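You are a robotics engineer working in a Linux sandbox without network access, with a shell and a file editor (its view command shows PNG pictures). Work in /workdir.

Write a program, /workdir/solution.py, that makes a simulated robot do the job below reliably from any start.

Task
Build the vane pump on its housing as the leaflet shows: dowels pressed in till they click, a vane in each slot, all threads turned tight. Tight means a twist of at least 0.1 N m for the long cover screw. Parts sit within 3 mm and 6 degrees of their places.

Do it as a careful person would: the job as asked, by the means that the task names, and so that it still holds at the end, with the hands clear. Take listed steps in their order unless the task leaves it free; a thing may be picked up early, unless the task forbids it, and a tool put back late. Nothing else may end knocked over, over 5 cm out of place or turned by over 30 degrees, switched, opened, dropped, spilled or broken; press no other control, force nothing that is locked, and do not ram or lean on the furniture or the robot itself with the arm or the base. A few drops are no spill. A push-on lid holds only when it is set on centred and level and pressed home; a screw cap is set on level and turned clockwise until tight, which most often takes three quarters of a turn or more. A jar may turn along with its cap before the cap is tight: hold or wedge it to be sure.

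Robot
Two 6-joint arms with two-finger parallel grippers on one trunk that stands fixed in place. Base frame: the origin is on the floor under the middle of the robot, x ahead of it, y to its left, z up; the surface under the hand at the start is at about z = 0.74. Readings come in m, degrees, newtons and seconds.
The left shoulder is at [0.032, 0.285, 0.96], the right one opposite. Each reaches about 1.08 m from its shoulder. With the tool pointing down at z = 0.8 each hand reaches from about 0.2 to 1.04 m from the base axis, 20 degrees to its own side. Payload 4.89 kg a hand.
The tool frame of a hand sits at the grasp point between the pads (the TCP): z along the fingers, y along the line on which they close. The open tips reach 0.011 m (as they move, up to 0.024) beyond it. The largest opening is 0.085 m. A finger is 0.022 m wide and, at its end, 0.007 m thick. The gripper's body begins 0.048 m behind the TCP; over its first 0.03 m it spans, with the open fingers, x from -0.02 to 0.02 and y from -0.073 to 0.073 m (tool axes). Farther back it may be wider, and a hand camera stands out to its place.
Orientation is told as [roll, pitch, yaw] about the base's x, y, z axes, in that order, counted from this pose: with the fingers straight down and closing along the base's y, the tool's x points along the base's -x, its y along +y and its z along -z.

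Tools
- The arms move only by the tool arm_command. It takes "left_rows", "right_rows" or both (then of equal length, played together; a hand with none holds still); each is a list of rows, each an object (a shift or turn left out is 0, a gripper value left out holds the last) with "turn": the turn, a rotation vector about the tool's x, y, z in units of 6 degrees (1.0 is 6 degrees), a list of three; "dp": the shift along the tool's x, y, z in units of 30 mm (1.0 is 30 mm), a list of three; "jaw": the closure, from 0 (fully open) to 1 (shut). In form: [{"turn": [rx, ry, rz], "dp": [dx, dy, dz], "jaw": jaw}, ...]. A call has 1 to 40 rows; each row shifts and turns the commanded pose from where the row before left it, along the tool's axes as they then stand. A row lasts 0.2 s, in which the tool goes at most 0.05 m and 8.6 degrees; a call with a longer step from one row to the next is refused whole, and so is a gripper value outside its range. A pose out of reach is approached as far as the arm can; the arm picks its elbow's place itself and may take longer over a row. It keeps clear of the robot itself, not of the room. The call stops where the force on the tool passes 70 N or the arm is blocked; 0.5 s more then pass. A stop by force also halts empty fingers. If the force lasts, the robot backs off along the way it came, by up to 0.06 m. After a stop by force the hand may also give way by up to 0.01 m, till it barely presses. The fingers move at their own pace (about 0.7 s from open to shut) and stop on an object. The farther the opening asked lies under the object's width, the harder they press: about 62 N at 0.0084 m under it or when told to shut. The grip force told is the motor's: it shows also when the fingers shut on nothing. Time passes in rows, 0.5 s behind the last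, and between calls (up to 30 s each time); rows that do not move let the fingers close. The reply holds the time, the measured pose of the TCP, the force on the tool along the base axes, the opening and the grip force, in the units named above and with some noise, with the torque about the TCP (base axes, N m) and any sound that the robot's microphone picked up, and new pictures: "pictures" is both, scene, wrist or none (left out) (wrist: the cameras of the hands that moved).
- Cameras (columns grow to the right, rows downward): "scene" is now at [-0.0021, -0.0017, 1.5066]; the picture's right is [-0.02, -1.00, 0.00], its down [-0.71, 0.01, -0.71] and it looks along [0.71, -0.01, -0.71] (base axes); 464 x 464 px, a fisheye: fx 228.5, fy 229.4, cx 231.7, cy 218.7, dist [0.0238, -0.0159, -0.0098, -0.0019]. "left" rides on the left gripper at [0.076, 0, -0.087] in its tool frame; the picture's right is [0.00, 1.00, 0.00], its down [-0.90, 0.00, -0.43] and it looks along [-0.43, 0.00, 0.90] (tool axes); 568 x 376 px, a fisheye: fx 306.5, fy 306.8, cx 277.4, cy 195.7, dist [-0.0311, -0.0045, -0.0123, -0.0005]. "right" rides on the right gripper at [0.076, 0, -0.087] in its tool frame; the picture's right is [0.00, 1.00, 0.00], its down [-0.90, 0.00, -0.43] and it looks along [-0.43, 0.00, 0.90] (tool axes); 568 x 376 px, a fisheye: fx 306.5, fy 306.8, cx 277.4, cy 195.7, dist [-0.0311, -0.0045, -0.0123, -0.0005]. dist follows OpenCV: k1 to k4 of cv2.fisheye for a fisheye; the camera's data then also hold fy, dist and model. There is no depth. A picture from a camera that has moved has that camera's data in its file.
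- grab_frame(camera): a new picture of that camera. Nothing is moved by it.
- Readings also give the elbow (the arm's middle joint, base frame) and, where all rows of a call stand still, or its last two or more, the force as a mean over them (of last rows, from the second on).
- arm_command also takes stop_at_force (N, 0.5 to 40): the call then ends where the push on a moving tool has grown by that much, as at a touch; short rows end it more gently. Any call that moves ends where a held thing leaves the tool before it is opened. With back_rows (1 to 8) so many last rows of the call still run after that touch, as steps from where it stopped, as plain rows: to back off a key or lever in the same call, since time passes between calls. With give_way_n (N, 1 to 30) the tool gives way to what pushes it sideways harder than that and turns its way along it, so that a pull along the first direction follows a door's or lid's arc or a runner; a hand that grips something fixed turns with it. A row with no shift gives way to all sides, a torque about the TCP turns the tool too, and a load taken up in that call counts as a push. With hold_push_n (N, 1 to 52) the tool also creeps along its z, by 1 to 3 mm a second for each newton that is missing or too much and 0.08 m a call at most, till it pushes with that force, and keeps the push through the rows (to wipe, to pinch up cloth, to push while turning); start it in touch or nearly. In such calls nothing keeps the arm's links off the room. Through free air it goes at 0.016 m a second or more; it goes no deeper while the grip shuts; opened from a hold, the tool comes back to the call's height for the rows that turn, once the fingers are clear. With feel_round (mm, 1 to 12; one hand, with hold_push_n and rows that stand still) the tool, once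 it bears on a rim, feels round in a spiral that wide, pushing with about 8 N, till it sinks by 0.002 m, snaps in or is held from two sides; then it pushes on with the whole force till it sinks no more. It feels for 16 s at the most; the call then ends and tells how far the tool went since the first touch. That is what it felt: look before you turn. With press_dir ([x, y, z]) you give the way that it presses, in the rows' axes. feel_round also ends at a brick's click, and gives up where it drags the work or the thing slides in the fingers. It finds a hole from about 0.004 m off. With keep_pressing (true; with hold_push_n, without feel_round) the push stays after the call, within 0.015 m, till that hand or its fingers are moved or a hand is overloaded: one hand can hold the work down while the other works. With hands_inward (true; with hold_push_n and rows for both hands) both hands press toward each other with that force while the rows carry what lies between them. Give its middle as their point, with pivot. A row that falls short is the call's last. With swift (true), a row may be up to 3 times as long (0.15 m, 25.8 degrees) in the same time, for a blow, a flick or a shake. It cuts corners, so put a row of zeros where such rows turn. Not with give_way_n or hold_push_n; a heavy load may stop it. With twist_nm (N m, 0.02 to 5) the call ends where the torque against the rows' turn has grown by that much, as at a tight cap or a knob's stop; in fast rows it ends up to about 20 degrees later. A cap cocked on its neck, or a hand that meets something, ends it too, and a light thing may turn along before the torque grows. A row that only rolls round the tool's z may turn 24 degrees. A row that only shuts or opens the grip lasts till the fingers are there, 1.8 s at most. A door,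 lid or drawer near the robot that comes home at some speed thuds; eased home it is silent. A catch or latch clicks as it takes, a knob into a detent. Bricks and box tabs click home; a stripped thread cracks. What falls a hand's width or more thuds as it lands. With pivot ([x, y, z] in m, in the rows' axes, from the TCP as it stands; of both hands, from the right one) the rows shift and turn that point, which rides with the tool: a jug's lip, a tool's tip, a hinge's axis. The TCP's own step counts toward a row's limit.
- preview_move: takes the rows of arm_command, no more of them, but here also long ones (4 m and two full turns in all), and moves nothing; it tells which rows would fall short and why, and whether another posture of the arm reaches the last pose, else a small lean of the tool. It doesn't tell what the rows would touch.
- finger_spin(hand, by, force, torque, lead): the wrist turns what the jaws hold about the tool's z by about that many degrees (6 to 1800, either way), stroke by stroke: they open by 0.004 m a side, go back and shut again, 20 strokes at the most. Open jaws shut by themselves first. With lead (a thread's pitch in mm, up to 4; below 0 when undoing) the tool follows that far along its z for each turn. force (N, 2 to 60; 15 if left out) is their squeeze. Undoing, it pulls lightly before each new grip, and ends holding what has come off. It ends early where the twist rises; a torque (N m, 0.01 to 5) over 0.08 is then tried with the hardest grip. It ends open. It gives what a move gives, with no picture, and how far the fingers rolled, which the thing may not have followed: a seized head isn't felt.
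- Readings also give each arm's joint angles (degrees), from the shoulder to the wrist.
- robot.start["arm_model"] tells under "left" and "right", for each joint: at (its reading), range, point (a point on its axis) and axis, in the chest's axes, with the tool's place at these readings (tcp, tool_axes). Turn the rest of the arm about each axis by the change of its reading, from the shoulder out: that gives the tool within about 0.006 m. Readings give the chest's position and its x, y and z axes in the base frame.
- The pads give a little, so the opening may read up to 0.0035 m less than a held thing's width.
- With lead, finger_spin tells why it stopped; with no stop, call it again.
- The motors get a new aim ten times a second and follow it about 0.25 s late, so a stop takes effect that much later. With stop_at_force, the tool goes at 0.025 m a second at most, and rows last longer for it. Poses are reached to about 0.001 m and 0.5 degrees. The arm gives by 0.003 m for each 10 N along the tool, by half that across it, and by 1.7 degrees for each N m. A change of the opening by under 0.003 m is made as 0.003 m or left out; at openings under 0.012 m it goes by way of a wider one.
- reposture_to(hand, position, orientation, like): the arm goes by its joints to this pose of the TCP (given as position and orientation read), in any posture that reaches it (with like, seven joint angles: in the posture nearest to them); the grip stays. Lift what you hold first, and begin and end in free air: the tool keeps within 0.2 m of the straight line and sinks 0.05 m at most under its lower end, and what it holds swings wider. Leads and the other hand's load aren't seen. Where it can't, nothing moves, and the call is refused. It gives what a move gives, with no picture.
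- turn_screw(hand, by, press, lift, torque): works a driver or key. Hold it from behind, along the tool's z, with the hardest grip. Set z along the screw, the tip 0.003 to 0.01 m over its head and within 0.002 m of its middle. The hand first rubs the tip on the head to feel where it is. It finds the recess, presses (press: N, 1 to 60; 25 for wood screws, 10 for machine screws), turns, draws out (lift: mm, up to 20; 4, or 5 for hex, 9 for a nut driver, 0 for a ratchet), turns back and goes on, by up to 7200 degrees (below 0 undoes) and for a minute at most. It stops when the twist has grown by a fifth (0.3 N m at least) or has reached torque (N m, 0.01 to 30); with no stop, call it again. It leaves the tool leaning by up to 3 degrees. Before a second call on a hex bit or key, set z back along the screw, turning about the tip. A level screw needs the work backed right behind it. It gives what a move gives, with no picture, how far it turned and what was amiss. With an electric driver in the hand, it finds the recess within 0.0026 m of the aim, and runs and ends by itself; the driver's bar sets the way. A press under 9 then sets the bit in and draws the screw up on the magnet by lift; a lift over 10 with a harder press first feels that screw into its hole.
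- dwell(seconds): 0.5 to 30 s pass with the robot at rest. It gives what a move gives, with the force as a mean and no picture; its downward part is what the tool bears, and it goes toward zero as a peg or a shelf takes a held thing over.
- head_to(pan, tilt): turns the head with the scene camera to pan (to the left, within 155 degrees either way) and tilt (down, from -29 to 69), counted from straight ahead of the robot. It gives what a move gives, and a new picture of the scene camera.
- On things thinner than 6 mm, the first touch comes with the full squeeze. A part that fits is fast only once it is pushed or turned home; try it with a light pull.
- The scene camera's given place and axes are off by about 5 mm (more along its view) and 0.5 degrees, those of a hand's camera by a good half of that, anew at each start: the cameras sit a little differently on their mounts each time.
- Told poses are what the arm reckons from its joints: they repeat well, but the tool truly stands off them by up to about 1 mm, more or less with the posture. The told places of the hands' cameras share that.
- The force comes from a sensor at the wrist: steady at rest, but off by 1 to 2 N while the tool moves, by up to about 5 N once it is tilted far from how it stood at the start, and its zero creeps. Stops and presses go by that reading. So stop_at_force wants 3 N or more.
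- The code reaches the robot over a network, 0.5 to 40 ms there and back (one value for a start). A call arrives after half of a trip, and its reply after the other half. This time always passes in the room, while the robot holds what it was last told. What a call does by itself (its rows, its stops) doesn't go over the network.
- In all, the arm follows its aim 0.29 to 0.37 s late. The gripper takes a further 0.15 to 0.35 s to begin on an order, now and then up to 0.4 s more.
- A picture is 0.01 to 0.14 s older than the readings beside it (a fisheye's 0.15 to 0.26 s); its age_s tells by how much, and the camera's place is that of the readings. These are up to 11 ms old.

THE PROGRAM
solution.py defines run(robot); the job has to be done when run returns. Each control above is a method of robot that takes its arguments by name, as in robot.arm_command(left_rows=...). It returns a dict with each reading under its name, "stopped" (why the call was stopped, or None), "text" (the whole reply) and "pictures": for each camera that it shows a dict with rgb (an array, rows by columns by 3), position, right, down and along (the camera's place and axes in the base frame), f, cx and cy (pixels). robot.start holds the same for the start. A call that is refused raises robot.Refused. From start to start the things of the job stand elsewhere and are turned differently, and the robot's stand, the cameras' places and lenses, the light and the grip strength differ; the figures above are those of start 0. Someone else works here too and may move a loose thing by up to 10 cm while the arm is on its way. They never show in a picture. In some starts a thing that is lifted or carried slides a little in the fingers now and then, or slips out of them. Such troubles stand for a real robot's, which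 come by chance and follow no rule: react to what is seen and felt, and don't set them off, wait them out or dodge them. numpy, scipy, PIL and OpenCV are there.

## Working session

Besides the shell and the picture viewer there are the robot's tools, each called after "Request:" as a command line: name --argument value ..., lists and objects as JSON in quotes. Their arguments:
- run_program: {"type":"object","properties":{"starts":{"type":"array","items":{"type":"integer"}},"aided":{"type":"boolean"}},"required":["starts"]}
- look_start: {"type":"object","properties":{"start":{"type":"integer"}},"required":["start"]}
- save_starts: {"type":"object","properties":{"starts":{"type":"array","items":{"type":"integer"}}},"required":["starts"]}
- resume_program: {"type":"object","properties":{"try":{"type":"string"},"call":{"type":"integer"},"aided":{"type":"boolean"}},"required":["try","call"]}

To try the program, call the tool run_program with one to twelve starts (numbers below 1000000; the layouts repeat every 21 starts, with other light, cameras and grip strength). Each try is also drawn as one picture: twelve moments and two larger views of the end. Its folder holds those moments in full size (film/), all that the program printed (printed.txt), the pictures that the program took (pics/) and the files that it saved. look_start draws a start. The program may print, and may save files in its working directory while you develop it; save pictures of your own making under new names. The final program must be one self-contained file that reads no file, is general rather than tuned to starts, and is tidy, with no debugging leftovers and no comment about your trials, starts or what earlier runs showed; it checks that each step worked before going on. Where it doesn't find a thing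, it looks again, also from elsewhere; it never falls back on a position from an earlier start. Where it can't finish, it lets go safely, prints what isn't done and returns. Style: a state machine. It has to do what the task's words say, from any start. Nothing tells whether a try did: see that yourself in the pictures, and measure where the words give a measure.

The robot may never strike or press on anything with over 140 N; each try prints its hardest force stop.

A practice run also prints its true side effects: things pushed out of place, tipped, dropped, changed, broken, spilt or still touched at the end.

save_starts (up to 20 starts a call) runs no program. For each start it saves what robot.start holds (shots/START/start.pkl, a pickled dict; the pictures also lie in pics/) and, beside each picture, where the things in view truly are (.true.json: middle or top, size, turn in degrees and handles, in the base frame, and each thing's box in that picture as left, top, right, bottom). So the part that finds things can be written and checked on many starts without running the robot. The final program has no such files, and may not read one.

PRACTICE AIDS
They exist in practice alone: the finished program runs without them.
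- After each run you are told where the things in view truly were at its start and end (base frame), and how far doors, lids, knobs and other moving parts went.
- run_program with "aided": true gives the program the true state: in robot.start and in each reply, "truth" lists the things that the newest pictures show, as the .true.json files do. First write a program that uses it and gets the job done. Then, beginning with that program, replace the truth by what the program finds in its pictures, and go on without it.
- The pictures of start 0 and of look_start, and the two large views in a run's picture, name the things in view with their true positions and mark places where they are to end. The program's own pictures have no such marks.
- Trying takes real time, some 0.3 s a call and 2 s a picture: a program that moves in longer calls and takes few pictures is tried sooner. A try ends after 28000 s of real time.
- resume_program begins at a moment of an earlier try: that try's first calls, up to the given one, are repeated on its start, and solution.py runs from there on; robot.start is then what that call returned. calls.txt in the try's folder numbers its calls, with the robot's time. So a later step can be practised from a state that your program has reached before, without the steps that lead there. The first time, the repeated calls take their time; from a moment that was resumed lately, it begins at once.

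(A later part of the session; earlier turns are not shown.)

```bash
cd /workdir; cat src/h_job.py
```

```text
# ----------------------------------------------------------------------------------------------------- the job

STEPS = ((SEAL, 1, "set_seal"), (DOWEL, 2, "set_dowel"), (PLATE, 1, "set_plate"), (RING, 1, "set_ring"),
         (ROTOR, 1, "set_rotor"), (VANE, 6, "set_vane"), (COVER, 1, "set_cover"), (SCREW, 2, "set_screw"))
PRESSED = {SEAL: "press_seal", DOWEL: "press_dowel"}
SURVEY = ((756, 400, 0), (756, 240, 0), (756, 80, 0), (870, 80, -14), (870, 240, -14), (870, 400, -14))  # x, y, pitch
SURVEY_SHIFTS = ((0, 0), (-50, 70), (-70, -60))
WIDE_LOOKS = ((40, 0, 170), (0, 0, 170), (40, 0, 250), (-50, 0, 200))
NEAR_LOOKS = ((40, 0, 50), (45, 0, 80), (10, 0, 80), (45, 0, 130), (0, 0, 130), (-40, 0, 130), (40, 0, 250))
PATIENCE = 6  # setbacks in a row
MOST_STATES = 160  # the whole job takes about 50


class Job(Workplace):
    """The state machine. Each state does one step, checks it and names the next."""

    def __init__(self, robot):
        super().__init__(robot)
        self.surveys = 0
        self.overview = []
        self.setbacks = 0
        self.furthest = 0

    def run(self, state="survey"):
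        for _ in range(MOST_STATES):
            snapshot(self, state)  # dev
            try:
                state = getattr(self, state)()
            except (Setback, self.robot.Refused) as setback:
                print(f"{state}: {setback}")
                trace(f"!! {state}: {setback}")  # dev
                self.setbacks += 1
                state = "recover"
            if state == "done" or self.setbacks > PATIENCE:
                break
        snapshot(self, "done")  # dev
        if state != "done":
            self.give_up()

    def choose(self):
        """Names the first step of the leaflet that is not done."""
        done = sum(1 + thing.fast for thing in self.built())
        if done > self.furthest:
            self.furthest, self.setbacks = done, 0
        toppled = self.toppled()
        if toppled and (toppled[0].shape.upright in SLABS or not self.strays()):  # a slab may cover a stray
            return "stand_up"
        if self.strays():
            return "find_stray"
        if self.built(SCREW) and all(screw.fast for screw in self.bench.all(SCREW)):
            return "finish"
        if self.strain(self.housing.pose) > LONGEST_STRETCH - 8:
            return "move_housing"
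        for shape, count, state in STEPS:
            if shape in PRESSED and not all(thing.fast for thing in self.built(shape)):
                return PRESSED[shape]
            if len(self.built(shape)) < count:
                return state
        return "tighten"

    def recover(self):
        for arm in self.arms:
            if arm.held:
                self.put_back(arm)
        return "find_stray" if self.strays() else "survey"

    def finish(self):
        for arm in self.arms:
            if arm.held:
                self.put_back(arm)
            self.park(arm)
        print("The pump is built.")
        return "done"

    def give_up(self):
        for arm in self.arms:
            for step in (self.put_back, self.lay_down, self.park):
                with contextlib.suppress(Setback, self.robot.Refused):
                    if arm.held or step == self.park:
                        step(arm)
        missing = [f"{count - len(self.built(shape))} x {shape.name} not built in"
                   for shape, count, _ in STEPS if len(self.built(shape)) < count]
        loose = [f"{thing.shape.name} not fast" for thing in self.built() if thing.shape in (SEAL, DOWEL, SCREW) and not thing.fast]
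        print("Not done:", "; ".join(missing + loose) or "tidying up")

    def lay_down(self, arm):
        """Lets go of the held thing on whatever is under it."""
        arm.feel((0, 0, TABLE - arm.aim[2, 3]), force=5.0)
        self.release(arm, arm.at @ inverse(arm.held.grip), 10.0)

    # ------------------------------------------------------------------------------------------ the pump so far

    @property
    def housing(self):
        return self.bench.one(HOUSING)

    def built(self, *shapes):
        return [thing for thing in self.bench.things
                if thing.host and thing.host is self.housing and (not shapes or thing.shape in shapes)]

    def spares(self, shape):
        """The things of that kind that are still to be built in, those outside their rack first."""
        spares = [thing for thing in self.bench.all(shape) if thing.host is not self.housing]
        return sorted(spares, key=lambda thing: thing.host is not None)

    def pump_shape(self):
        """What the pump looks like from above."""
        top = max(self.built(*LAYERS), key=lambda layer: layer.seat[2, 3], default=None)
        if top is None:
            return HOUSING
        return Shape("pump", edges_at(top.seat, top.shape.face), HOUSING.solids, cores=HOUSING.cores,
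                     more=FLANGE + [edges_at(top.seat, edges) for edges in top.shape.more])

    def strain(self, m):
        """How far an arm has to stretch at most to work on a pump that stands there."""
        needs = [(arm, 200.0) for arm in self.arms] + [(self.handiest(self.bench.one(STAND).pose), 330.0)]
        return max(arm.posture(aimed(DOWN, m[:3, 3], (45, 0, height))).stretch for arm, height in needs)

    def sight_pump(self, arm, orientation):
        """Measures where the pump stands, from close by."""
        shape, spots = self.pump_shape(), CLOSE_LOOKS
        if arm.held and arm.held.shape is DRIVER:
            spots = ((45, 0, 260), (60, 0, 290))
        elif arm.held and arm.held.shape in LAYERS:
            spots = CLOSE_LOOKS[1:]
        for m in itertools.islice(self.vantage(arm, carry(self.housing.pose, (0, 0, shape.face[0, 2])), orientation, spots), 2):
            self.travel(arm, m)
            view = self.look(arm)
            match = fit([view], shape, self.housing.pose, reaches=(6, 4, 2, 1.5), boxes=self.in_the_way(arm, self.housing))
            trace(f"   pump {np.round(step_between(self.housing.pose, match.pose)[[0, 1, 5]], 2)} sup {match.support:.2f} seen {match.seen:.2f}")  # dev
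            if match.support > 0.55 and match.seen > 0.3:
                self.bench.shift(self.housing, pose(*match.pose[:2, 3], TABLE, yaw_of(match.pose)))
                return view
        raise Setback("the pump is not where it was")

    # -------------------------------------------------------------------------------------------- getting ready

    def survey(self):
        """Looks over the whole bench with both hands, from other places each time."""
        dx, dy = SURVEY_SHIFTS[self.surveys % len(SURVEY_SHIFTS)]
        self.surveys += 1
        self.overview = []
        for arm in self.arms:
            self.park(arm)
        for arm in self.arms:
            self.overview.append([])
            for x, y, pitch in SURVEY:
                arm.move(pose(x + dx, (y + dy) * arm.side, TABLE + 305 - 1.4 * pitch, pitch=pitch) @ DOWN, opening=FULL_OPENING)
                self.overview[-1].append(arm.look())
            self.park(arm)
        return "take_stock"

    def take_stock(self):
        views, pump = sum(self.overview, []), self.pump_shape()
        elsewhere = [thing.shape.upright for thing in self.bench.things
                     if thing.strayed or thing.shape.tilt or thing.pose[2, 3] > TABLE + 5]
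        wanted = [shape for shape in (pump, *LOOSE[1:], *RACKS) if shape not in elsewhere]
        found = recognise(self.overview, wanted) | find_stand(views)
        for shape, m in found.items():
            thing = self.bench.one(HOUSING if shape is pump else shape)
            trace(f"   {shape.name} {show(m)}")  # dev
            if thing is None:
                thing = Thing(shape, with_socket_ahead(views, m) if shape is DOWEL_RACK else m)
                kind, seats = STOCK.get(shape, (None, []))
                self.bench.things += [thing] + [Thing(kind, thing.pose @ seat, thing, seat) for seat in seats]
            elif shape not in STOCK:
                self.bench.shift(thing, min(turned_alike(shape, m), key=lambda m: abs(step_between(thing.pose, m)[5])))
        calibrated = all(arm.calibrated for arm in self.arms)
        for shape in wanted + [STAND]:
            thing = self.bench.one(shape)
            if shape in found or thing and shape in STOCK:
                continue
            if shape not in LOOSE[1:] or thing and not calibrated:
                raise Setback(f"no {shape.name} is found")
            if thing:
                raise thing.missed("is not found")
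            self.bench.things.append(Thing(shape, pose(800.0, 0.0, TABLE), strayed=True, searches=1))  # it may have toppled
        if not (calibrated and self.strays()):
            self.bench.chart(self.overview)
        return "choose" if calibrated else "calibrate"

    def calibrate(self):
        stand = self.bench.one(STAND)
        for arm in self.arms:
            if not arm.calibrated:
                parts = [thing for thing in self.bench.things if thing.shape in SLABS and thing.stands]
                parts.sort(key=lambda thing: max(arm.stretch_to(thing.pose), 700) - 25 * (thing.shape is HOUSING)
                           - 0.5 * min(apart(thing.pose, stand.pose), 260))
                self.calibrate_on(arm, parts[self.setbacks // 2 % len(parts)])
        for thing in self.bench.things:
            if thing.host is None and thing.stands:
                self.bench.shift(thing, search_near(sum(self.overview, []), thing.shape, thing.pose, 12.0))
                trace(f"   {thing.shape.name} {show(thing.pose)}")  # dev
        self.bench.chart(self.overview)
        return "choose"

    def move_housing(self):
        """Stands the housing where both arms can work on it."""
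        candidates = [pose(x, y, TABLE, yaw) for x, y, yaw
                      in itertools.product(range(660, 830, 10), range(-200, 201, 10), (0, 30, -30, 60, -60, 90))]
        candidates = [m for m in candidates if self.strain(m) < LONGEST_STRETCH - 14]
        loose = [thing for thing in self.bench.things if thing.shape in LOOSE[1:] and thing.host is None]
        loose.sort(key=lambda thing: apart(thing.pose, pose(720.0)))
        for blockers in itertools.chain(*(itertools.combinations(loose, count) for count in range(4))):
            spots = sorted(self.bench.spots(HOUSING, candidates, [self.housing, *blockers]),
                           key=lambda spot: self.strain(spot[1]) - 2 * min(spot[0], 45))
            if spots:
                break
        else:
            raise Setback("there is no place for the housing")
        trace(f"   spots {[(round(s[0]), show(s[1])) for s in spots[:2]]} {[b.shape.name for b in blockers]}")  # dev
        if blockers:
            self.draw_near(blockers[0], keep_free=spots[0][1])
            return "choose"
        for _, spot in spots[:6]:
            plan = self.plan(self.housing, turned_alike(HOUSING, spot), HOLDS[HOUSING], HOLDS[HOUSING].grips())
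            if plan:
                self.take(self.housing, plan)
                self.set_down(plan.arm, plan.goal)
                self.locate(plan.arm, self.housing, self.look(plan.arm), within=10.0)
                return "choose"
        self.drag(self.housing)
        return "choose"

    # ------------------------------------------------------------------------------------------ things that fell

    def strays(self):
        return sorted((thing for thing in self.bench.things if thing.strayed), key=lambda thing: thing.shape.upright not in SLABS)

    def toppled(self):
        things = [thing for thing in self.bench.things if thing.shape.tilt and not thing.strayed]
        return sorted(things, key=lambda thing: thing.shape.upright not in SLABS)

    def find_stray(self):
        """Looks for a thing round where it was last known to be; if that has failed, all over the bench."""
        thing = self.strays()[0]
        kind, ring = thing.shape.upright, self.bench.one(RING)
        thing.searches += 1
        if thing.searches == 3 and kind in (SEAL, DOWEL) and ring and ring.stands:  # it may lie in the ring's bore
            thing.pose = ring.pose
            self.draw_near(ring, keep_free=ring.pose)
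        if thing.searches % 2:
            views, area = self.views_round(pose(*thing.pose[:2, 3], TABLE + kind.height), WIDE_LOOKS), around(thing.pose, 220.0)
        else:
            self.survey()
            self.take_stock()
            views, area = sum(self.overview, []), (BENCH_X, BENCH_Y)
        tried, sightings = [], []
        for guess, shape in likely_lies(views, kind, *area, self.bench):
            if len(tried) < 4 and guess.support > 0.35 and all(apart(guess.pose, m) > 14 for m in tried):
                tried.append(guess.pose)
                top = max(box.at(guess.pose).lattice(1e4)[:, 2].max() for box in shape.solids)
                close = self.views_round(pose(*guess.pose[:2, 3], top), NEAR_LOOKS)
                sightings += likely_lies(close, kind, *around(guess.pose, 14.0), self.bench)[:1]
                if sightings and sightings[-1][0].support > 0.55:
                    break
        for match, shape in sorted(sightings, key=lambda entry: -entry[0].support):
            if match.support > 0.45:
                if kind in SLABS:
                    return self.found_slab(thing, kind, match.pose)
                return self.found(thing, shape, pose(*match.pose[:3, 3], yaw_of(match.pose)))
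        raise Setback(f"the {kind.name} is not found")

    def found_slab(self, thing, kind, m):
        """A slab counts as toppled unless it lies flat on the bench with nothing under it."""
        covered = self.bench.displaced(kind, m)
        for other in covered:
            other.stray()
        if covered or lean_of(m) > 2.5 or m[2, 3] > TABLE + 4:
            return self.found(thing, *as_toppled(kind, m))
        return self.found(thing, kind, pose(*m[:2, 3], TABLE, yaw_of(m)))

    def found(self, thing, shape, m):
        rack, seats = self.bench.vacancies(shape)
        for seat in seats:
            if size((rack.pose @ seat - m)[:3, 3]) < 3:
                thing.host, thing.seat = rack, seat
        if shape is thing.shape is SEAL_ON_RIM and abs(step_between(thing.pose, m)[5]) > 90:
            m = m @ pose(yaw=180)  # its face hardly shows, but it is known how it was laid
        thing.shape, thing.misses = shape, 1
        self.bench.shift(thing, m)
        return "choose"

    def stand_up(self):
        """Turns a toppled thing upright in the air. Where no grip does that, it is turned into a lie that is nearer to
        upright, or laid in a better place."""
        thing = self.toppled()[0]
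        shape, slab = thing.shape, thing.shape.upright in SLABS
        rack, seats = self.bench.vacancies(shape.upright)
        lies = [other for other in lies_of(shape) if other.tilt < shape.tilt] + ([] if slab else [shape])
        if shape is DOWEL_LEANING:  # its slant is too uncertain to set it straight into a hole
            lies = [DOWEL_LYING]
        hold = BY_SIDES[shape.upright] if slab else HOLDS[shape]
        ways = [(then, hold, list(hold.grips(shape, then))) for then in lies]
        ways += [(shape, hold, list(hold.grips(hold.steepest))) for lie, hold in OTHER_HOLDS if lie is shape]
        for margin, (then, hold, grips) in itertools.product((0.0, -1.0), ways):
            racked = then in (DOWEL, SCREW)
            if racked:
                goals = [m for seat in seats for m in turned_alike(then, rack.pose @ seat)]
            else:
                spots = self.handy_spots(thing, then, keep_free=thing.pose if slab else None)
                goals = [m for m in spots if not then.tilt or abs(yaw_of(m)) > 85]
            turn = then.lie @ inverse(shape.lie)
            for thing.pose in turned_alike(shape, thing.pose):
                plan = self.plan(thing, [goal @ turn for goal in goals], hold, grips, margin)
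                if plan:
                    trace(f"   turn to {then.tilt} by {hold.width} {plan.arm.hand} take {show(thing.pose @ plan.grip @ DOWN)} put {show(plan.goal @ plan.grip @ DOWN)}")  # dev
                    self.take(thing, plan)
                    thing.take_as(then)
                    if racked:
                        thing.host, thing.seat = rack, inverse(rack.pose) @ plan.goal @ inverse(turn)
                        self.put_back(plan.arm)
                    else:
                        self.set_down(plan.arm, plan.goal @ inverse(turn))
                    if then is SEAL or then.tilt and not slab:
                        thing.stray()
                    return "choose"
        if shape.upright is VANE and self.spares(VANE):  # they make room as they are built in
            return "set_vane"
        if slab:
            self.drag(thing)
            return "choose"
        made_room = self.make_room(thing)
        thing.stray()
        if not made_room:
            raise Setback(f"no grip gets at the {shape.name}")
        return "choose"

    # ---------------------------------------------------------------------------------------- the leaflet's steps

    def fetch(self, thing, places, lift):
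        """Gets the thing into a hand that can bring it `lift` over one of the places; tells the arm and that place."""
        hold = HOLDS[thing.shape]
        for _ in range(5):
            goals = [raised(self.housing.pose @ place, lift) for place in places]
            arm = next((arm for arm in self.arms if arm.held is thing), None)
            if arm:
                goal = self.best_goal(arm, thing, thing.grip, thing.hold.width, goals)
                if goal is not None:
                    return arm, inverse(self.housing.pose) @ raised(goal, -lift)
                break
            plan = self.plan(thing, goals, hold, hold.grips(hold.steepest))
            if plan:
                trace(f"   plan {plan.arm.hand} take {show(thing.pose @ plan.grip @ DOWN)} put {show(plan.goal @ plan.grip @ DOWN)}")  # dev
                self.take(thing, plan)
            elif thing.host is None:
                self.draw_near(thing)
        raise Setback(f"no arm can bring the {thing.shape.name} to its place")

    def bring(self, thing, places, entry, lift=0.0):
        """Holds the thing over that one of the places which suits the arm. `entry` is how high over its place it
        first meets the pump, `lift` how high over it the fingers let go."""
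        arm, place = self.fetch(thing, places, lift)
        view = self.sight_pump(arm, self.housing.pose @ place @ thing.grip)
        shows = self.check_grip(arm, view)
        if thing.shape is VANE:
            self.sight_rotor(arm, view)
            place = min(self.free_slots(), key=lambda slot: apart(slot, place))
        height = max(entry + 10, self.pump_shape().face[0, 2] + 8 - place[2, 3])
        self.travel(arm, raised(self.housing.pose @ place, height) @ thing.grip)
        shows |= self.check_grip(arm, self.look(arm))
        if thing.shape is not DRIVER and (not shows or abs(arm.opening - thing.girth) > 1.2):
            self.shed(arm)
            raise Setback(f"the {thing.shape.name} has shifted in the fingers")
        return arm, place

    def leave(self, arm, place):
        arm.held.host, arm.held.seat = self.housing, place
        self.release(arm, self.housing.pose @ place, 8.0)

    def build_in(self, thing, places, entry, rest=0.0, force=10.0):
        arm, place = self.bring(thing, places, entry, rest)
        self.lower(arm, self.housing.pose @ place, entry, rest, force)
        self.leave(arm, place)
        return arm

    def set_seal(self):
        """Starts the seal in its bore while it is still held, since it would tip if it were let go on the rim."""
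        arm, place = self.bring(self.spares(SEAL)[0], turned_alike(SEAL, pose(0, 0, 26)), 8.0, lift=6.0)
        self.lower(arm, self.housing.pose @ place, 8.0, 5.2, 10.0, feel_round=2)
        self.leave(arm, place)
        return "choose"

    def press_seal(self):
        """Presses the seal in till the fingertips stand as low on it as on the housing's face."""
        seal = self.bench.one(SEAL)
        arm = min(self.arms, key=lambda arm: apart(arm.at, seal.pose))
        self.sight_pump(arm, arm.upright_at(seal.pose))
        arm.correct_level(self.touch(arm, carry(self.housing.pose, (-34, 0, 34)), 8.0))
        arm.move(raised(arm.aim, 25))
        top = carry(seal.pose, (0, 0, 8))
        left = self.touch(arm, top, 12.0)
        for force in (20, 30, 40, 50, 52):
            if left > 0.8 and apart(arm.at, seal.pose) < 4:
                arm.press(force)
                left = self.tips_over(arm, top)
        seal.fast = left <= 0.8 and apart(arm.at, seal.pose) < 4
        arm.move(raised(arm.aim, 40))
        if not seal.fast:
            raise Setback("the lip seal does not go home")
        return "choose"

    def set_dowel(self):
        dowel = self.spares(DOWEL)[0]
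        x, y = DOWEL_HOLES[len(self.built(DOWEL))]
        arm, place = self.bring(dowel, turned_alike(DOWEL, pose(x, y, 24)), 10.0, lift=4.0)
        clicks = arm.clicks
        self.lower(arm, self.housing.pose @ place, 10.0, 6.4, 14.0)
        if arm.clicks == clicks:
            arm.press(24)
        self.over(arm, self.housing.pose @ place)  # dev
        dowel.fast = arm.clicks > clicks
        self.leave(arm, place)
        return "choose"

    def press_dowel(self):
        dowel = next(dowel for dowel in self.built(DOWEL) if not dowel.fast)
        arm = min(self.arms, key=lambda arm: apart(arm.at, dowel.pose))
        if apart(arm.at, dowel.pose) > 20:
            self.sight_pump(arm, arm.upright_at(dowel.pose))
        top, clicks = carry(dowel.pose, (0, 0, 46)), arm.clicks
        self.touch(arm, top, 12.0)
        arm.push_to_click()
        dowel.fast = arm.clicks > clicks or abs(self.touch(arm, top, 6.0)) < 1.0
        arm.move(raised(arm.aim, 30))
        if not dowel.fast:
            raise Setback("the dowel has not clicked")
        return "choose"

    def set_layer(self, shape, height, entry):
        arm = self.build_in(self.spares(shape)[0], turned_alike(shape, pose(0, 0, height)), entry)
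        self.sight_pump(arm, arm.aim)
        return "choose"

    def set_plate(self):
        return self.set_layer(PLATE, 34.0, 36.0)

    def set_ring(self):
        return self.set_layer(RING, 42.0, 28.0)

    def set_rotor(self):
        arm = self.build_in(self.spares(ROTOR)[0], turned_alike(ROTOR, pose(0, 0, 23)), 20.0)
        self.sight_rotor(arm, self.sight_pump(arm, arm.aim))
        return "choose"

    def sight_rotor(self, arm, view):
        """Measures how the rotor stands in the pump."""
        rotor = self.bench.one(ROTOR)
        boxes = self.in_the_way(arm, self.housing, *self.built())
        match = fit([view], ROTOR, rotor.pose, (1, 1, 0.3, 0.05, 0.05, 10), (4, 3, 2, 1.5), boxes)
        trace(f"   rotor {np.round(step_between(rotor.pose, match.pose), 2)} {match.support:.2f}")  # dev
        if match.support < 0.5:
            raise Setback("the rotor does not sit in its place")
        rotor.pose = pose(*match.pose[:2, 3], rotor.pose[2, 3], yaw_of(match.pose))
        rotor.seat = inverse(self.housing.pose) @ rotor.pose

    def free_slots(self):
        slots = [m @ pose(15.0, 0, 19) for m in turned_alike(ROTOR, self.bench.one(ROTOR).seat)]
        return [slot for slot in slots if all(apart(slot, vane.seat) > 7 for vane in self.built(VANE))]

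    def set_vane(self):
        """Takes a vane that the fingers get at, by the end that is to point outward."""
        hold, goals = HOLDS[VANE], [raised(self.housing.pose @ slot, 10) for slot in self.free_slots()]
        for steepest, vane, _ in itertools.product((1.0, hold.steepest), self.spares(VANE), range(2)):
            if self.plan(vane, goals, hold, hold.grips(steepest)):
                break
            vane.pose = vane.pose @ pose(yaw=180)
            vane.seat = vane.seat @ pose(yaw=180) if vane.host else None
        arm = self.build_in(vane, self.free_slots(), 20.0, rest=10.0, force=5.0)
        if slot_is_empty(self.sight_pump(arm, arm.aim), vane.pose):
            vane.stray()
            raise Setback("the vane is not in its slot")
        return "choose"

    def set_cover(self):
        return self.set_layer(COVER, 62.0, 12.0)

    def set_screw(self):
        x, y = SCREW_HOLES[len(self.built(SCREW))]
        self.build_in(self.spares(SCREW)[0], turned_alike(SCREW, pose(x, y, 27)), 45.0, rest=7.0, force=6.0)
        return "choose"

    def tighten(self):
        """Runs a screw down with the electric driver till its clutch clicks."""
        screw = next(screw for screw in self.built(SCREW) if not screw.fast)
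        places = [screw.seat @ pose(0, 0, 49, yaw) for yaw in range(0, 360, 15)]
        arm, place = self.bring(self.bench.one(DRIVER), places, 12.0, lift=12.0)
        head = self.housing.pose @ place
        for attempt in range(5):
            arm.settle(raised(shifted(head, spiral(attempt, 2.5)), 12.5) @ arm.held.grip, within=0.8)
            clicks = arm.clicks
            arm.take_note(self.robot.turn_screw(hand=arm.hand, by=3600, press=10, lift=4, torque=0.2))
            arm.take_aim()
            self.check_grip(arm, self.look(arm))
            screw.fast = self.over(arm, head) < 0.0 and arm.clicks > clicks
            arm.move(backed(arm.aim, 30), stride=15.0)
            if screw.fast:
                return "choose"
        raise Setback("the screw does not get tight")


def run(robot):
    Job(robot).run()
```

```bash
cd /workdir; cat src/g_handling.py
```

```text
# ------------------------------------------------------------------------------------------------ handling parts

@dataclass
class Hold:
    """How a kind of thing is taken between the pads."""
    width: float
    floor: float  # the fingertips' height over its underside
    ceiling: float  # where the gripped stretch ends
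    squeeze: float = 10.0  # how far under its width the jaws are sent
    spare: float = 14.0  # how much wider they come to it
    round: bool = False
    turn: float = 0.0  # of the closing line from its y axis
    offsets: tuple = (0.0,)  # of the fingers' middle from its own, across the closing line
    steepest: float = 60.0  # it is built in only from grips that lean less than this

    def grips(self, steepest=90.0):
        """The tool's poses in the thing's frame that take it, each with how much it leans."""
        yaws = range(0, 360, 20) if self.round else (0, 180)
        pitches = [0] + [sign * pitch for pitch in range(6, 44, 4) for sign in (-1, 1)]
        for offset, yaw, pitch, roll in itertools.product(self.offsets, yaws, pitches, (0,) if self.round else (0, -4, 4)):
            sine, cosine = np.sin(np.radians(abs(pitch))), np.cos(np.radians(pitch))
            from_corner = min(11 * cosine, (self.ceiling - self.floor) * cosine / (2.5 * sine + 1e-9))
            ahead = -np.sign(pitch) * (11 * cosine - from_corner)
            height = self.floor + 11 * sine + self.width / 2 * np.sin(np.radians(abs(roll)))
            tips = pose(yaw=self.turn) @ pose(offset, yaw=yaw) @ pose(ahead, 0, height, 0, pitch, roll) @ DOWN
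            if abs(pitch) + 5 * abs(roll) < steepest:
                yield backed(tips, tip_reach(self.width)), abs(pitch) + 5 * abs(roll) + abs(offset)


@dataclass
class SlantHold:
    """How a toppled thing is taken so that it can be set down in another lie."""
    width: float
    stretches: tuple  # along its axis: the point that the pads cover, and the limits that the fingers keep within
    rolls: tuple = (0, -8, 8)  # about its axis
    floor: float = 0.0
    squeeze: float = 10.0
    spare: float = 8.0

    def grips(self, shape, then):
        """The tool's poses in the thing's frame whose fingertips stay off the ground in both lies, each with its cost."""
        tip, side = tip_reach(self.width), self.width / 2 + 7
        corners = np.array(list(itertools.product((-11, 11), (-side, side), (tip, tip - 38))))
        to_upright = inverse(shape.lie)
        to_then = then.lie @ to_upright
        for (height, lowest, highest), roll, pitch, flip in itertools.product(
                self.stretches, self.rolls, range(-180, 180, 4), (0, 180)):
            orientation = shape.slope @ pose(yaw=roll, pitch=pitch - shape.tilt) @ pose(yaw=flip) @ DOWN
            lean = np.degrees(np.arccos(min(-orientation[2, 2], -(to_then @ orientation)[2, 2])))
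            for margin, end in itertools.product(np.arange(6, 0.9, -0.5) if lean < 69 else (), (0, -1, 1)):
                tool = aimed(orientation, carry(shape.lie, (0, 0, height)), (end * (11 - margin), 0, tip - margin))
                here, there, along = (carry(m @ tool, corners)[:, 2] for m in (np.eye(4), to_then, to_upright))
                if min(here.min(), there.min()) > 0.7 and lowest < along.min() and along.max() < highest:
                    yield tool, lean + abs(roll) - 2 * margin
                    break


ANYWHERE = -np.inf, np.inf
BY_SHAFT = SlantHold(12.0, ((46.0, 40.2, np.inf), (7.0, -np.inf, 17.5)), rolls=(0, -18, 18, -36, 36))
HOLDS = {
    HOUSING: Hold(58.0, 20.0, 34.0, spare=24.0),
    SEAL: Hold(24.0, 2.5, 8.0, round=True, steepest=12.0),
    DOWEL: Hold(8.0, 15.0, 45.0, round=True),
    PLATE: Hold(57.6, 1.8, 8.0, steepest=20.0),
    RING: Hold(57.6, 4.0, 20.0, steepest=20.0),
    ROTOR: Hold(12.0, 40.2, 50.0, round=True),
    VANE: Hold(5.0, 13.0, 20.0, spare=11.0, offsets=(3.0,)),
    COVER: Hold(57.6, 1.8, 10.0, steepest=20.0),
    SCREW: Hold(10.5, 42.0, 49.0, round=True),
    DRIVER: Hold(42.0, 180.0, 220.0, squeeze=20.0, spare=22.0, steepest=1.0),
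    ROTOR_TIPPED: BY_SHAFT,
    ROTOR_ON_RIM: BY_SHAFT,
    ROTOR_OVER: BY_SHAFT,
    SEAL_ON_RIM: SlantHold(24.0, ((4.0, *ANYWHERE),)),
    SEAL_OVER: SlantHold(24.0, ((4.0, *ANYWHERE),), rolls=(0,)),
    DOWEL_LYING: SlantHold(8.0, ((39.0, *ANYWHERE), (30.0, *ANYWHERE), (15.0, *ANYWHERE))),
    DOWEL_LEANING: SlantHold(8.0, ((36.0, 20.0, np.inf),), spare=14.0),
    SCREW_LYING: SlantHold(10.5, ((47.0, *ANYWHERE),)),
    SCREW_OVER: SlantHold(5.6, ((12.0, *ANYWHERE),), rolls=(0,)),
    VANE_FLAT: SlantHold(12.0, ((17.0, *ANYWHERE), (10.0, *ANYWHERE)), rolls=(0,)),
    VANE_ON_EDGE: SlantHold(5.0, ((15.0, *ANYWHERE),), rolls=(0,)),
}
BY_SIDES = {  # for slabs at any slant
    HOUSING: SlantHold(58.0, ((27.0, 9.0, np.inf),), rolls=(0,), spare=14.0),
    PLATE: SlantHold(57.6, ((4.0, *ANYWHERE),), rolls=(0,), spare=12.0),
    RING: SlantHold(57.6, tuple((height, *ANYWHERE) for height in (10.0, 16.0, 4.0)), rolls=(0,), spare=12.0),
    COVER: SlantHold(57.6, ((5.0, *ANYWHERE),), rolls=(0,), spare=12.0),
}
OTHER_HOLDS = [  # to draw a toppled thing, as it lies, away from a neighbour
    *((shape, Hold(41.6, 14.0, 28.0, spare=8.0, steepest=35.0)) for shape in (ROTOR_TIPPED, ROTOR_ON_RIM, ROTOR_OVER)),
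    (SCREW_LYING, Hold(5.6, 0.8, 8.0, spare=9.0, offsets=(0.0, -8.0, -16.0), steepest=40.0)),
    (DOWEL_LYING, Hold(8.0, 0.8, 8.0, spare=8.0, offsets=(0.0, 8.0), steepest=40.0)),
    *((shape, Hold(length, floor, floor + 7, spare=7.0, turn=90.0, offsets=(0.0, 8.0, -8.0), steepest=12.0))
      for shape, length, floor in ((DOWEL_LYING, 46.0, 0.8), (SCREW_LYING, 49.0, 0.8), (VANE_FLAT, 20.0, 0.8),
                                   (VANE_ON_EDGE, 20.0, 4.0), (SEAL_ON_RIM, 8.0, 12.0))),
]
CLOSE_LOOKS = ((35, 0, 100), (60, 0, 150), (20, 0, 130), (0, 0, 100), (-20, 0, 130))  # a target, in the tool's frame


@dataclass
class Plan:
    """How a thing gets to a goal."""
    arm: Arm
    hold: Hold
    grip: np.ndarray  # the tool's pose in the thing's frame
    goal: np.ndarray = None


def aimed(orientation, target, spot):
    """The tool's pose of that orientation which has the target at `spot` in its own frame."""
    m = orientation.copy()
    m[:3, 3] = np.asarray(target) - m[:3, :3] @ spot
    return m


def spiral(attempt, radius):
    """Nothing at the first attempt, then shifts to all sides."""
    return radius * min(attempt, 1) * np.array([np.cos(2.4 * attempt), np.sin(2.4 * attempt), 0.0])


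class Workplace:
    """Both arms at the bench: they look at things, take them and put them down."""

    def __init__(self, robot):
        self.robot = robot
        self.arms = [Arm(robot, "left"), Arm(robot, "right")]
        self.bench = Bench()

    def handiest(self, m):
        """The arm that has to stretch least to get over the pose."""
        return min(self.arms, key=lambda arm: arm.stretch_to(m))

    def park(self, arm):
        rest = pose(550.0, 450.0 * arm.side, TABLE + 340) @ DOWN
        if size(step_between(arm.aim, rest)) > 5:
            straight_up = raised(arm.aim, max(rest[2, 3] - arm.aim[2, 3], 0))
            arm.move(*(self.bench.route(arm, rest, arm.opening) or [straight_up, rest]))

    def travel(self, arm, goal, opening=None):
        """Takes the tool to the pose on a clear way, with the other arm out of the way."""
        for other in self.arms:
            if other is not arm:
                self.park(other)
        stops = self.bench.route(arm, goal, max(arm.opening, opening or 0))
        if stops is None and opening is not None and opening < arm.opening:
            arm.grip(opening)
            stops = self.bench.route(arm, goal, opening)
        if stops is None:
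            raise Setback(f"the {arm.hand} arm has no clear way")
        arm.move(*stops, opening=opening)

    def look(self, arm):
        view = arm.look()
        if arm.held:
            arm.held.pose = arm.at @ inverse(arm.held.grip)
        return view

    def in_the_way(self, arm, *ignore):
        """The boxes that may hide something from this arm's camera."""
        held = arm.held.boxes() if arm.held and arm.held not in ignore else []
        return [box.grown(1.5) for box in held] + [box.grown(-0.4) for box in self.bench.boxes(ignore)]

    def vantage(self, arm, target, orientation, spots=CLOSE_LOOKS):
        """The poses that the arm can get to and look at the target from."""
        opening = arm.opening if arm.held else FULL_OPENING
        for spot in spots:
            m = aimed(orientation, target, spot)
            if self.bench.allows(arm, [m], opening, margin=10.0 * arm.calibrated) and self.bench.route(arm, m, opening):
                yield m

    def views_round(self, m, spots):
        """Pictures of the place from three sides."""
        arm = self.handiest(m)
        heading = arm.posture(pose(*m[:3, 3]) @ DOWN).heading
        views = []
        for turn in (-70, 0, 70):
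            orientations = (pose(yaw=heading, pitch=pitch) @ pose(yaw=turn) @ DOWN for pitch in (0, -15, -30))
            tool = next((tool for orientation in orientations for tool in self.vantage(arm, m[:3, 3], orientation, spots)), None)
            if tool is not None:
                self.travel(arm, tool, FULL_OPENING)
                views.append(arm.look())
        return views

    def locate(self, arm, thing, view, within=0.0):
        """Measures a standing thing anew, searching `within` that far for it first."""
        guess = search_near([view], thing.shape, thing.pose, within) if within else thing.pose
        play = ON_TABLE if arm.calibrated else (30.0, 30.0, 5.0, 0.5, 0.5, 30.0)
        match = fit([view], thing.shape, guess, play, (4, 3, 2, 1.5), self.in_the_way(arm, thing))
        trace(f"   locate {thing.shape.name} {show(match.pose)} moved {np.round(step_between(thing.pose, match.pose)[[0, 1, 5]], 2)} sup {match.support:.2f} seen {match.seen:.2f}")  # dev
        least = 0.57 if thing.shape is SEAL else 0.45 if thing.host else 0.5  # a seal's underside looks half like its face
        if match.support < least or match.seen < 0.25:
            raise thing.missed("is not where it was")
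        self.bench.shift(thing, pose(*match.pose[:2, 3], thing.pose[2, 3], yaw_of(match.pose)))

    def plan(self, thing, goals, hold, grips, margin=0.0):
        """The easiest way to get the thing to one of the goals by one of the grips, or None."""
        opening = hold.width + hold.spare
        options, hand, driver = [], hand_balls(opening), self.bench.one(DRIVER)
        between = [] if thing.shape.upright in SLABS else [jaw_balls(opening)]
        for arm, (grip, cost) in itertools.product(self.arms, grips):
            posture = arm.posture(thing.pose @ grip)
            if posture.possible:
                cost += 0.04 * abs(posture.twist) + 0.1 * max(posture.stretch - 740, 0)
                if driver.stands and driver is not thing:  # it stands loosely, and a brush would turn it
                    gaps = driver.boxes()[0].distance(carry(thing.pose @ grip, hand[:, :3])) - hand[:, 3]
                    cost += 0.3 * max(25 - gaps.min(), 0)
                options.append((cost, len(options), arm, grip))
        for _, _, arm, grip in sorted(options):
            take = thing.pose @ grip
            way = [take, raised(take, 25), raised(take, self.lift_of(thing)), backed(take, 70)]
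            if (self.bench.allows(arm, way, opening, [thing], margin)
                    and self.bench.allows(arm, [take], opening, [thing], margin, between)):
                goal = self.best_goal(arm, thing, grip, hold.width, goals, spare=1.5)
                if goal is not None:
                    return Plan(arm, hold, grip, goal)
        return None

    def best_goal(self, arm, thing, grip, opening, goals, spare=0.0):
        """That one of the goals which the arm gets to with its wrist turned least, or None."""
        for goal in sorted(goals, key=lambda m: abs(arm.posture(m @ grip).twist)):
            way = [raised(goal @ grip, height) for height in (0, 30, 70)]
            if (all(arm.posture(m).stretch < LONGEST_STRETCH - 3 * spare for m in way)
                    and self.bench.allows(arm, way, opening + 6, [thing], margin=spare - 2.5)):
                return goal
        return None

    @staticmethod
    def depth_of(thing):
        """How deep the thing stands in its rack."""
        return thing.host.shape.height - thing.seat[2, 3] if thing.host else 0.0

    def lift_of(self, thing):
        if thing.shape.tilt and thing.shape.upright in SLABS:  # it may hang on a dowel
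            return 80.0
        return max(self.depth_of(thing) + 20.0, 45.0)

    def take(self, thing, plan):
        """Looks at the thing on the way down to it, grips it and lifts it clear."""
        arm, hold, grip = plan.arm, plan.hold, plan.grip
        self.travel(arm, backed(thing.pose @ grip, 70), hold.width + hold.spare)
        if not thing.shape.tilt:
            self.locate(arm, thing if thing.shape is DRIVER else thing.host or thing, self.look(arm), within=14.0)
            arm.move(raised(thing.pose @ grip, thing.shape.height - hold.floor + 8))
            self.locate(arm, thing, self.look(arm))
        self.grasp(thing, plan)

    def grasp(self, thing, plan):
        arm, hold, grip = plan.arm, plan.hold, plan.grip
        gap = thing.shape.height - hold.floor + 8
        target = thing.pose @ grip
        across = (thing.pose @ thing.shape.slope)[:3, 1]
        up = (0, 0, 1) - across[2] * across  # the fingers come down along its sides
        arm.settle(shifted(target, gap * up), within=0.6)
        if arm.feel(target[:3, 3] - arm.aim[:3, 3], force=6.0, stride=5.0) and arm.at[2, 3] > target[2, 3] + 1.5:
            arm.move(shifted(arm.at, (gap + 10) * up))
            raise thing.missed("is in the fingers' way")
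        off = step_between(target, arm.at) * (1, 0, 1, 0, 1, 0)  # the pads set the rest right
        arm.grip(hold.width - hold.squeeze)
        trace(f"   gripped {thing.shape.name} opening {arm.opening:.1f} {arm.reply[arm.hand + '_gripper_force']} N off {np.round(off, 2)} F {arm.force}")  # dev
        if not -4.0 < arm.opening - hold.width < (3.5 if thing.shape is DRIVER else 1.5):
            arm.grip(hold.width + hold.spare)
            arm.move(shifted(arm.at, (gap + 10) * up))
            raise thing.missed("is not between the fingers")
        thing.hold, thing.grip, thing.girth, arm.held = hold, nudged(grip, off), arm.opening, thing
        thing.misses = thing.searches = 0
        arm.move(raised(arm.aim, self.lift_of(thing)), stride=15.0)

    def check_grip(self, arm, view):
        """Notes it if the held thing has slid down between the pads. False if it does not show where it should."""
        thing = arm.held
        if thing.shape is VANE:  # the fingers hide it
            return True
        boxes = self.in_the_way(arm, thing)
        drops = np.arange(0, 14, 2.0)
        matches = [fit([view], thing.shape, raised(thing.pose, -drop), (0.3, 0.3, 1.0, 0.3, 0.3, 0.3), (2, 1.5), boxes)
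                   for drop in drops]
        best = max(matches, key=lambda match: match.support)
        slide = thing.pose[2, 3] - best.pose[2, 3]
        trace(f"   in hand {thing.shape.name} {slide:.1f} {best.seen:.2f} of {np.round([m.support for m in matches], 2)}")  # dev
        slight = 0.8 < slide <= 3.0 and best.support > 0.85 and best.seen > 0.8
        if slight or slide > 3.0 and best.support > max(matches[0].support + 0.25, 0.6) and best.seen > 0.2:
            trace(f"   ?? SLID {thing.shape.name} {slide:.1f}")  # dev
            thing.pose, thing.grip = best.pose, inverse(best.pose) @ arm.at
        return best.support > 0.3 or best.seen < 0.2

    @staticmethod
    def over(arm, goal):
        """How far the held thing still is over the goal."""
        step = step_between(goal, arm.at @ inverse(arm.held.grip))
        trace(f"   over {np.round(step, 2)} F {arm.force} open {arm.opening:.1f}")  # dev
        return step[2]

    def lower(self, arm, goal, entry, rest, force, feel_round=None):
        """Feels the held thing in till it is `rest` over the goal, trying round about where it catches. `entry` is
        how high over the goal it first meets what it goes into."""
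        for attempt in range(7):
            arm.settle(raised(shifted(goal, spiral(attempt, 0.8)), entry + 3) @ arm.held.grip)
            arm.feel((0, 0, rest - entry - 4.5), force=min(force, 6.0), stride=1.5)
            if self.over(arm, goal) > rest + 2.0:
                self.check_grip(arm, self.look(arm))
            left = self.over(arm, goal)
            if left > rest + 1.0:
                arm.press(force, feel_round)
                left = self.over(arm, goal)
            if left < rest + 1.6:
                return
            arm.move(raised(arm.aim, entry + 3 - left), stride=5.0)
        arm.move(raised(arm.aim, 25), stride=10.0)
        raise Setback(f"the {arm.held.shape.name} does not go in")

    def release(self, arm, m, widen):
        """Lets go of the held thing, which then stands at that pose, and draws the fingers off it."""
        thing = arm.held
        thing.grip, arm.held = None, None
        self.bench.shift(thing, m)
        arm.grip(arm.opening + widen)
        arm.move(raised(arm.aim, max(thing.shape.height - thing.hold.floor + 15, 45)), stride=15.0)

    def set_down(self, arm, goal):
        """Stands the held thing on the bench."""
        thing = arm.held
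        self.travel(arm, raised(goal, 60) @ thing.grip)
        arm.feel((0, 0, -65), force=5.0, stride=2.5)
        if self.over(arm, goal) > 7.0:
            arm.move(raised(goal, 60) @ thing.grip, stride=15.0)
            self.bench.rule_out(goal, thing.shape.radius)
            raise Setback(f"something lies where the {thing.shape.name} was to go")
        thing.host = None
        self.release(arm, goal, max(thing.hold.spare, 11.0))

    def shed(self, arm):
        """Lets go, low over a free place, of a thing that sits askew in the fingers, and wipes them off it."""
        thing = arm.held
        opening = min(2 * thing.shape.radius + 24, FULL_OPENING)
        for spot in self.handy_spots(thing, thing.shape):
            low = aimed(arm.upright_at(spot), spot[:3, 3], (0, 0, tip_reach(opening) + 1.5))
            wipe = shifted(low, 30 * low[:3, 0])
            if self.bench.allows(arm, [raised(low, 90), low, wipe], opening):
                self.travel(arm, raised(low, 90))
                arm.feel((0, 0, -90))
                thing.pose, arm.held = spot, None
                thing.stray()
                arm.grip(opening)
                arm.feel(low[:3, 3] - raised(arm.aim, 0.5)[:3, 3], force=4.0)
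                arm.move(shifted(arm.aim, 30 * low[:3, 0]), raised(wipe, 70), stride=8.0)
                return

    def handy_spots(self, thing, shape, keep_free=None):
        """Free places on the bench in easy reach for the thing to rest as that shape, the best first."""
        candidates = [pose(x, y, TABLE, yaw) for x, y, yaw
                      in itertools.product(range(660, 880, 20), range(-420, 421, 20), range(0, 180, 30))
                      if keep_free is None or apart(pose(x, y), keep_free) > 110 + shape.radius]
        spots = self.bench.spots(shape, candidates, [thing])
        spots.sort(key=lambda spot: apart(spot[1], thing.pose) / 10 - min(spot[0], 40 if shape.radius > 30 else 70))
        handy = (m for _, m in spots if self.handiest(m).stretch_to(m) < LONGEST_STRETCH - 30)
        return [alike for m in itertools.islice(handy, 12) for alike in (m, m @ pose(yaw=180))]

    def put_back(self, arm):
        """Puts the held thing back into its rack, or stands it on the bench."""
        thing = arm.held
        goals = turned_alike(thing.shape, thing.host.pose @ thing.seat) if thing.host else self.handy_spots(thing, thing.shape)
        goal = self.best_goal(arm, thing, thing.grip, thing.hold.width, goals)
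        if goal is None:
            raise Setback(f"there is no place to put the {thing.shape.name}")
        if thing.host is None:
            return self.set_down(arm, goal)
        thing.seat = inverse(thing.host.pose) @ goal
        self.travel(arm, raised(goal, self.lift_of(thing)) @ thing.grip)
        view = self.look(arm)
        self.check_grip(arm, view)
        if view.frame[2, 2] < -0.7:  # the camera looks down on the rack
            with contextlib.suppress(Setback):
                self.locate(arm, thing.host, view)
        goal = thing.host.pose @ thing.seat
        self.lower(arm, goal, self.depth_of(thing), 0.0, 6.0)
        self.release(arm, goal, max(thing.hold.spare, 11.0))

    def draw_near(self, thing, keep_free=None):
        """Brings a thing that is hard to grip where it lies, or in the way, to a better place."""
        hold = HOLDS[thing.shape]
        plan = self.plan(thing, self.handy_spots(thing, thing.shape, keep_free), hold, hold.grips())
        if plan:
            self.take(thing, plan)
            self.set_down(plan.arm, plan.goal)
        elif keep_free is not None or not self.make_room(thing):
            self.drag(thing)

    def make_room(self, thing):
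        """Moves a loose neighbour that crowds the thing out of the fingers' way. False if there is none."""
        def gap(other):
            return min(box.distance(thing.pose[:3, 3]) for box in other.boxes()) - thing.shape.radius

        loose = [other for other in self.bench.things
                 if other.shape in LOOSE[1:] and other is not thing and other.host is None and other.stands]
        for other in sorted(loose, key=gap):
            if gap(other) < 25 and other.pose[2, 3] > thing.pose[2, 3] - 3:
                self.draw_near(other, keep_free=thing.pose)
                return True
        return False

    def pulls(self, arm, thing):
        """The shifts that take the thing to a free place without crowding it more on the way, the best first."""
        normal = (thing.pose @ thing.shape.lie)[:3, 2]
        downhill = np.sign(normal[2]) * normal * (1, 1, 0)
        pulls = [np.array([x, y, 0.0]) for x in range(-120, 61, 10) for y in range(-100, 101, 10) if np.hypot(x, y) > 15]
        if size(downhill) > 0.05:
            pulls = [pull for pull in pulls if pull @ downhill > max(0.6 * size(pull), 35) * size(downhill)]
        room_round, rated = self.bench.room_round(thing.shape, [thing]), []
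        for pull in pulls:
            rooms = np.array([room_round(shifted(thing.pose, share * pull)) for share in np.linspace(0, 1, 11)])
            crowding = np.maximum(8 - rooms, 0).sum(1)
            if crowding[-1] == 0 and crowding[2:].max() <= crowding[0]:
                stretch = arm.stretch_to(shifted(thing.pose, pull))
                rated.append((stretch + 0.3 * size(pull) - 3 * min(rooms[-1].min(), 40), len(rated), pull))
        return [pull for _, _, pull in sorted(rated)]

    def drag(self, thing):
        """Sets a corner of the shut fingertips into the middle of a thing that no grip reaches, and pulls it clear."""
        arm, shape = self.handiest(thing.pose), thing.shape
        corners = np.array([(x, y, tip_reach(0)) for x in (-11, 11) for y in (-7, 7)])
        heading = arm.posture(thing.pose @ DOWN).heading
        middle = carry(thing.pose @ shape.lie, (0, 0, shape.upright.height / 2)) + (0, 0, shape.upright.height / 2)
        for pull, pitch, turn in itertools.product(self.pulls(arm, thing)[:12], range(20, 52, 4), (45, -45, 0, 90, -90)):
            orientation = pose(yaw=heading, pitch=-pitch) @ DOWN @ pose(yaw=turn)
            hook = aimed(orientation, middle, corners[carry(orientation, corners)[:, 2].argmin()])
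            way = [raised(hook, 50)] + [shifted(raised(hook, -6), share * pull) for share in (0, 0.5, 1)]
            if self.bench.allows(arm, way, 0.0, [thing]):
                break
        else:
            raise Setback(f"the {shape.name} is out of reach")
        trace(f"   drag {arm.hand} by {pull} pitch {pitch} turn {turn}")  # dev
        hook = inverse(thing.pose) @ hook
        self.travel(arm, raised(thing.pose @ hook, 50), 0.0)
        if shape.tilt:  # it sinks as it slides off what it leans on, and the fingers follow it down
            thing.stray()
            arm.feel((0, 0, -58), stride=2.5)
            arm.play(arm.between(arm.aim, shifted(arm.aim, pull), 3.0), hold_push_n=4, press_dir=(-arm.aim[2, :3]).tolist())
            arm.take_aim()
            return arm.move(raised(arm.aim, 70), stride=15.0)
        self.locate(arm, thing, self.look(arm), within=14.0)
        arm.move(raised(thing.pose @ hook, 8))
        arm.feel((0, 0, -14), force=8.0, stride=1.5)
        arm.move(shifted(arm.aim, pull), stride=4.0)
        self.bench.shift(thing, shifted(thing.pose, pull))
        arm.move(raised(arm.aim, 56), stride=15.0)
        self.locate(arm, thing, self.look(arm), within=25.0)

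    def touch(self, arm, point, above):
        """Sets the shut fingertips down over the point; tells how far over it they meet something."""
        heading = arm.posture(pose(*point) @ DOWN).heading
        yaws = [yaw_of(arm.aim @ DOWN)] + [heading + turn for turn in (0, 45, -45, 90, -90)]
        hovers = [aimed(pose(yaw=yaw) @ DOWN, point, (0, 0, tip_reach(0) + above)) for yaw in yaws]
        hover = next((m for m in hovers if self.bench.allows(arm, [m, raised(m, 2 - above)], 0.0, margin=-0.5)), hovers[1])
        self.travel(arm, raised(hover, 10), 0.0)
        arm.settle(hover, within=0.6)
        arm.feel((0, 0, -above - 4), force=4.0, stride=1.2)
        return self.tips_over(arm, point)

    @staticmethod
    def tips_over(arm, point):
        trace(f"   tips over {np.round(carry(arm.at, (0, 0, tip_reach(0))) - point, 2)} {arm.force}")  # dev
        return arm.at[2, 3] - tip_reach(0) - point[2]

    def calibrate_on(self, arm, thing):
        """Finds how the hand's camera sits, from views all round a wide part, and the hand's height by touching it."""
        height = thing.shape.face[0, 2]
        heading = arm.posture(thing.pose @ DOWN).heading
        views = []
        arm.grip(FULL_OPENING)
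        for turn, spot in ((0, (0, 0, 190)), (0, (-20, 0, 100)), (0, (45, 0, 130)), (-45, (0, -50, 170)),
                           (-90, (30, 25, 90)), (45, (0, 50, 170)), (90, (30, -25, 90)), (150, (20, 0, 110))):
            for m in self.vantage(arm, carry(thing.pose, (0, 0, height)), pose(yaw=heading + turn) @ DOWN, [spot]):
                self.travel(arm, m)
                views.append(arm.look())
                if len(views) == 1:
                    self.locate(arm, thing, views[0], within=25.0)
        boxes = self.in_the_way(arm, thing)
        match = find_mount(views, thing.shape, thing.pose, boxes) if len(views) > 3 else None
        trace(f"   {arm.hand} on {thing.shape.name} first {np.round(arm.mount, 2)} support {match and match.support} views {len(views)}")  # dev
        if not match or match.support < 0.7:
            arm.mount[:] = 0
            raise Setback(f"the {arm.hand} camera's views of the {thing.shape.name} disagree")
        self.bench.shift(thing, pose(*match.pose[:2, 3], TABLE, yaw_of(match.pose)))
        arm.calibrated = True
        end = min((thing.pose @ pose(x, 0, height) for x in (-34, 34)), key=arm.stretch_to)
        error = self.touch(arm, end[:3, 3], 8.0)
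        arm.move(raised(arm.aim, 30))
        if abs(error) > 3:
            arm.calibrated = False
            raise Setback(f"the {thing.shape.name} is not under the fingers")
        arm.correct_level(error)
        for view in views:
            view.told = raised(view.told, -error)
        match = fit(views, thing.shape, thing.pose, (5, 5, 0.1, 0.2, 0.2, 5), (3, 2, 1.5), boxes, calibrate=True)
        trace(f"   {arm.hand} mount {np.round(arm.mount, 2)} level {error:.2f} {show(match.pose)} support {match.support:.2f}")  # dev
        trace("      " + " ".join(str(np.round(step_between(match.pose, _fit([view], thing.shape, match.pose, boxes=boxes).pose)[:2], 2)) for view in views))  # dev
```

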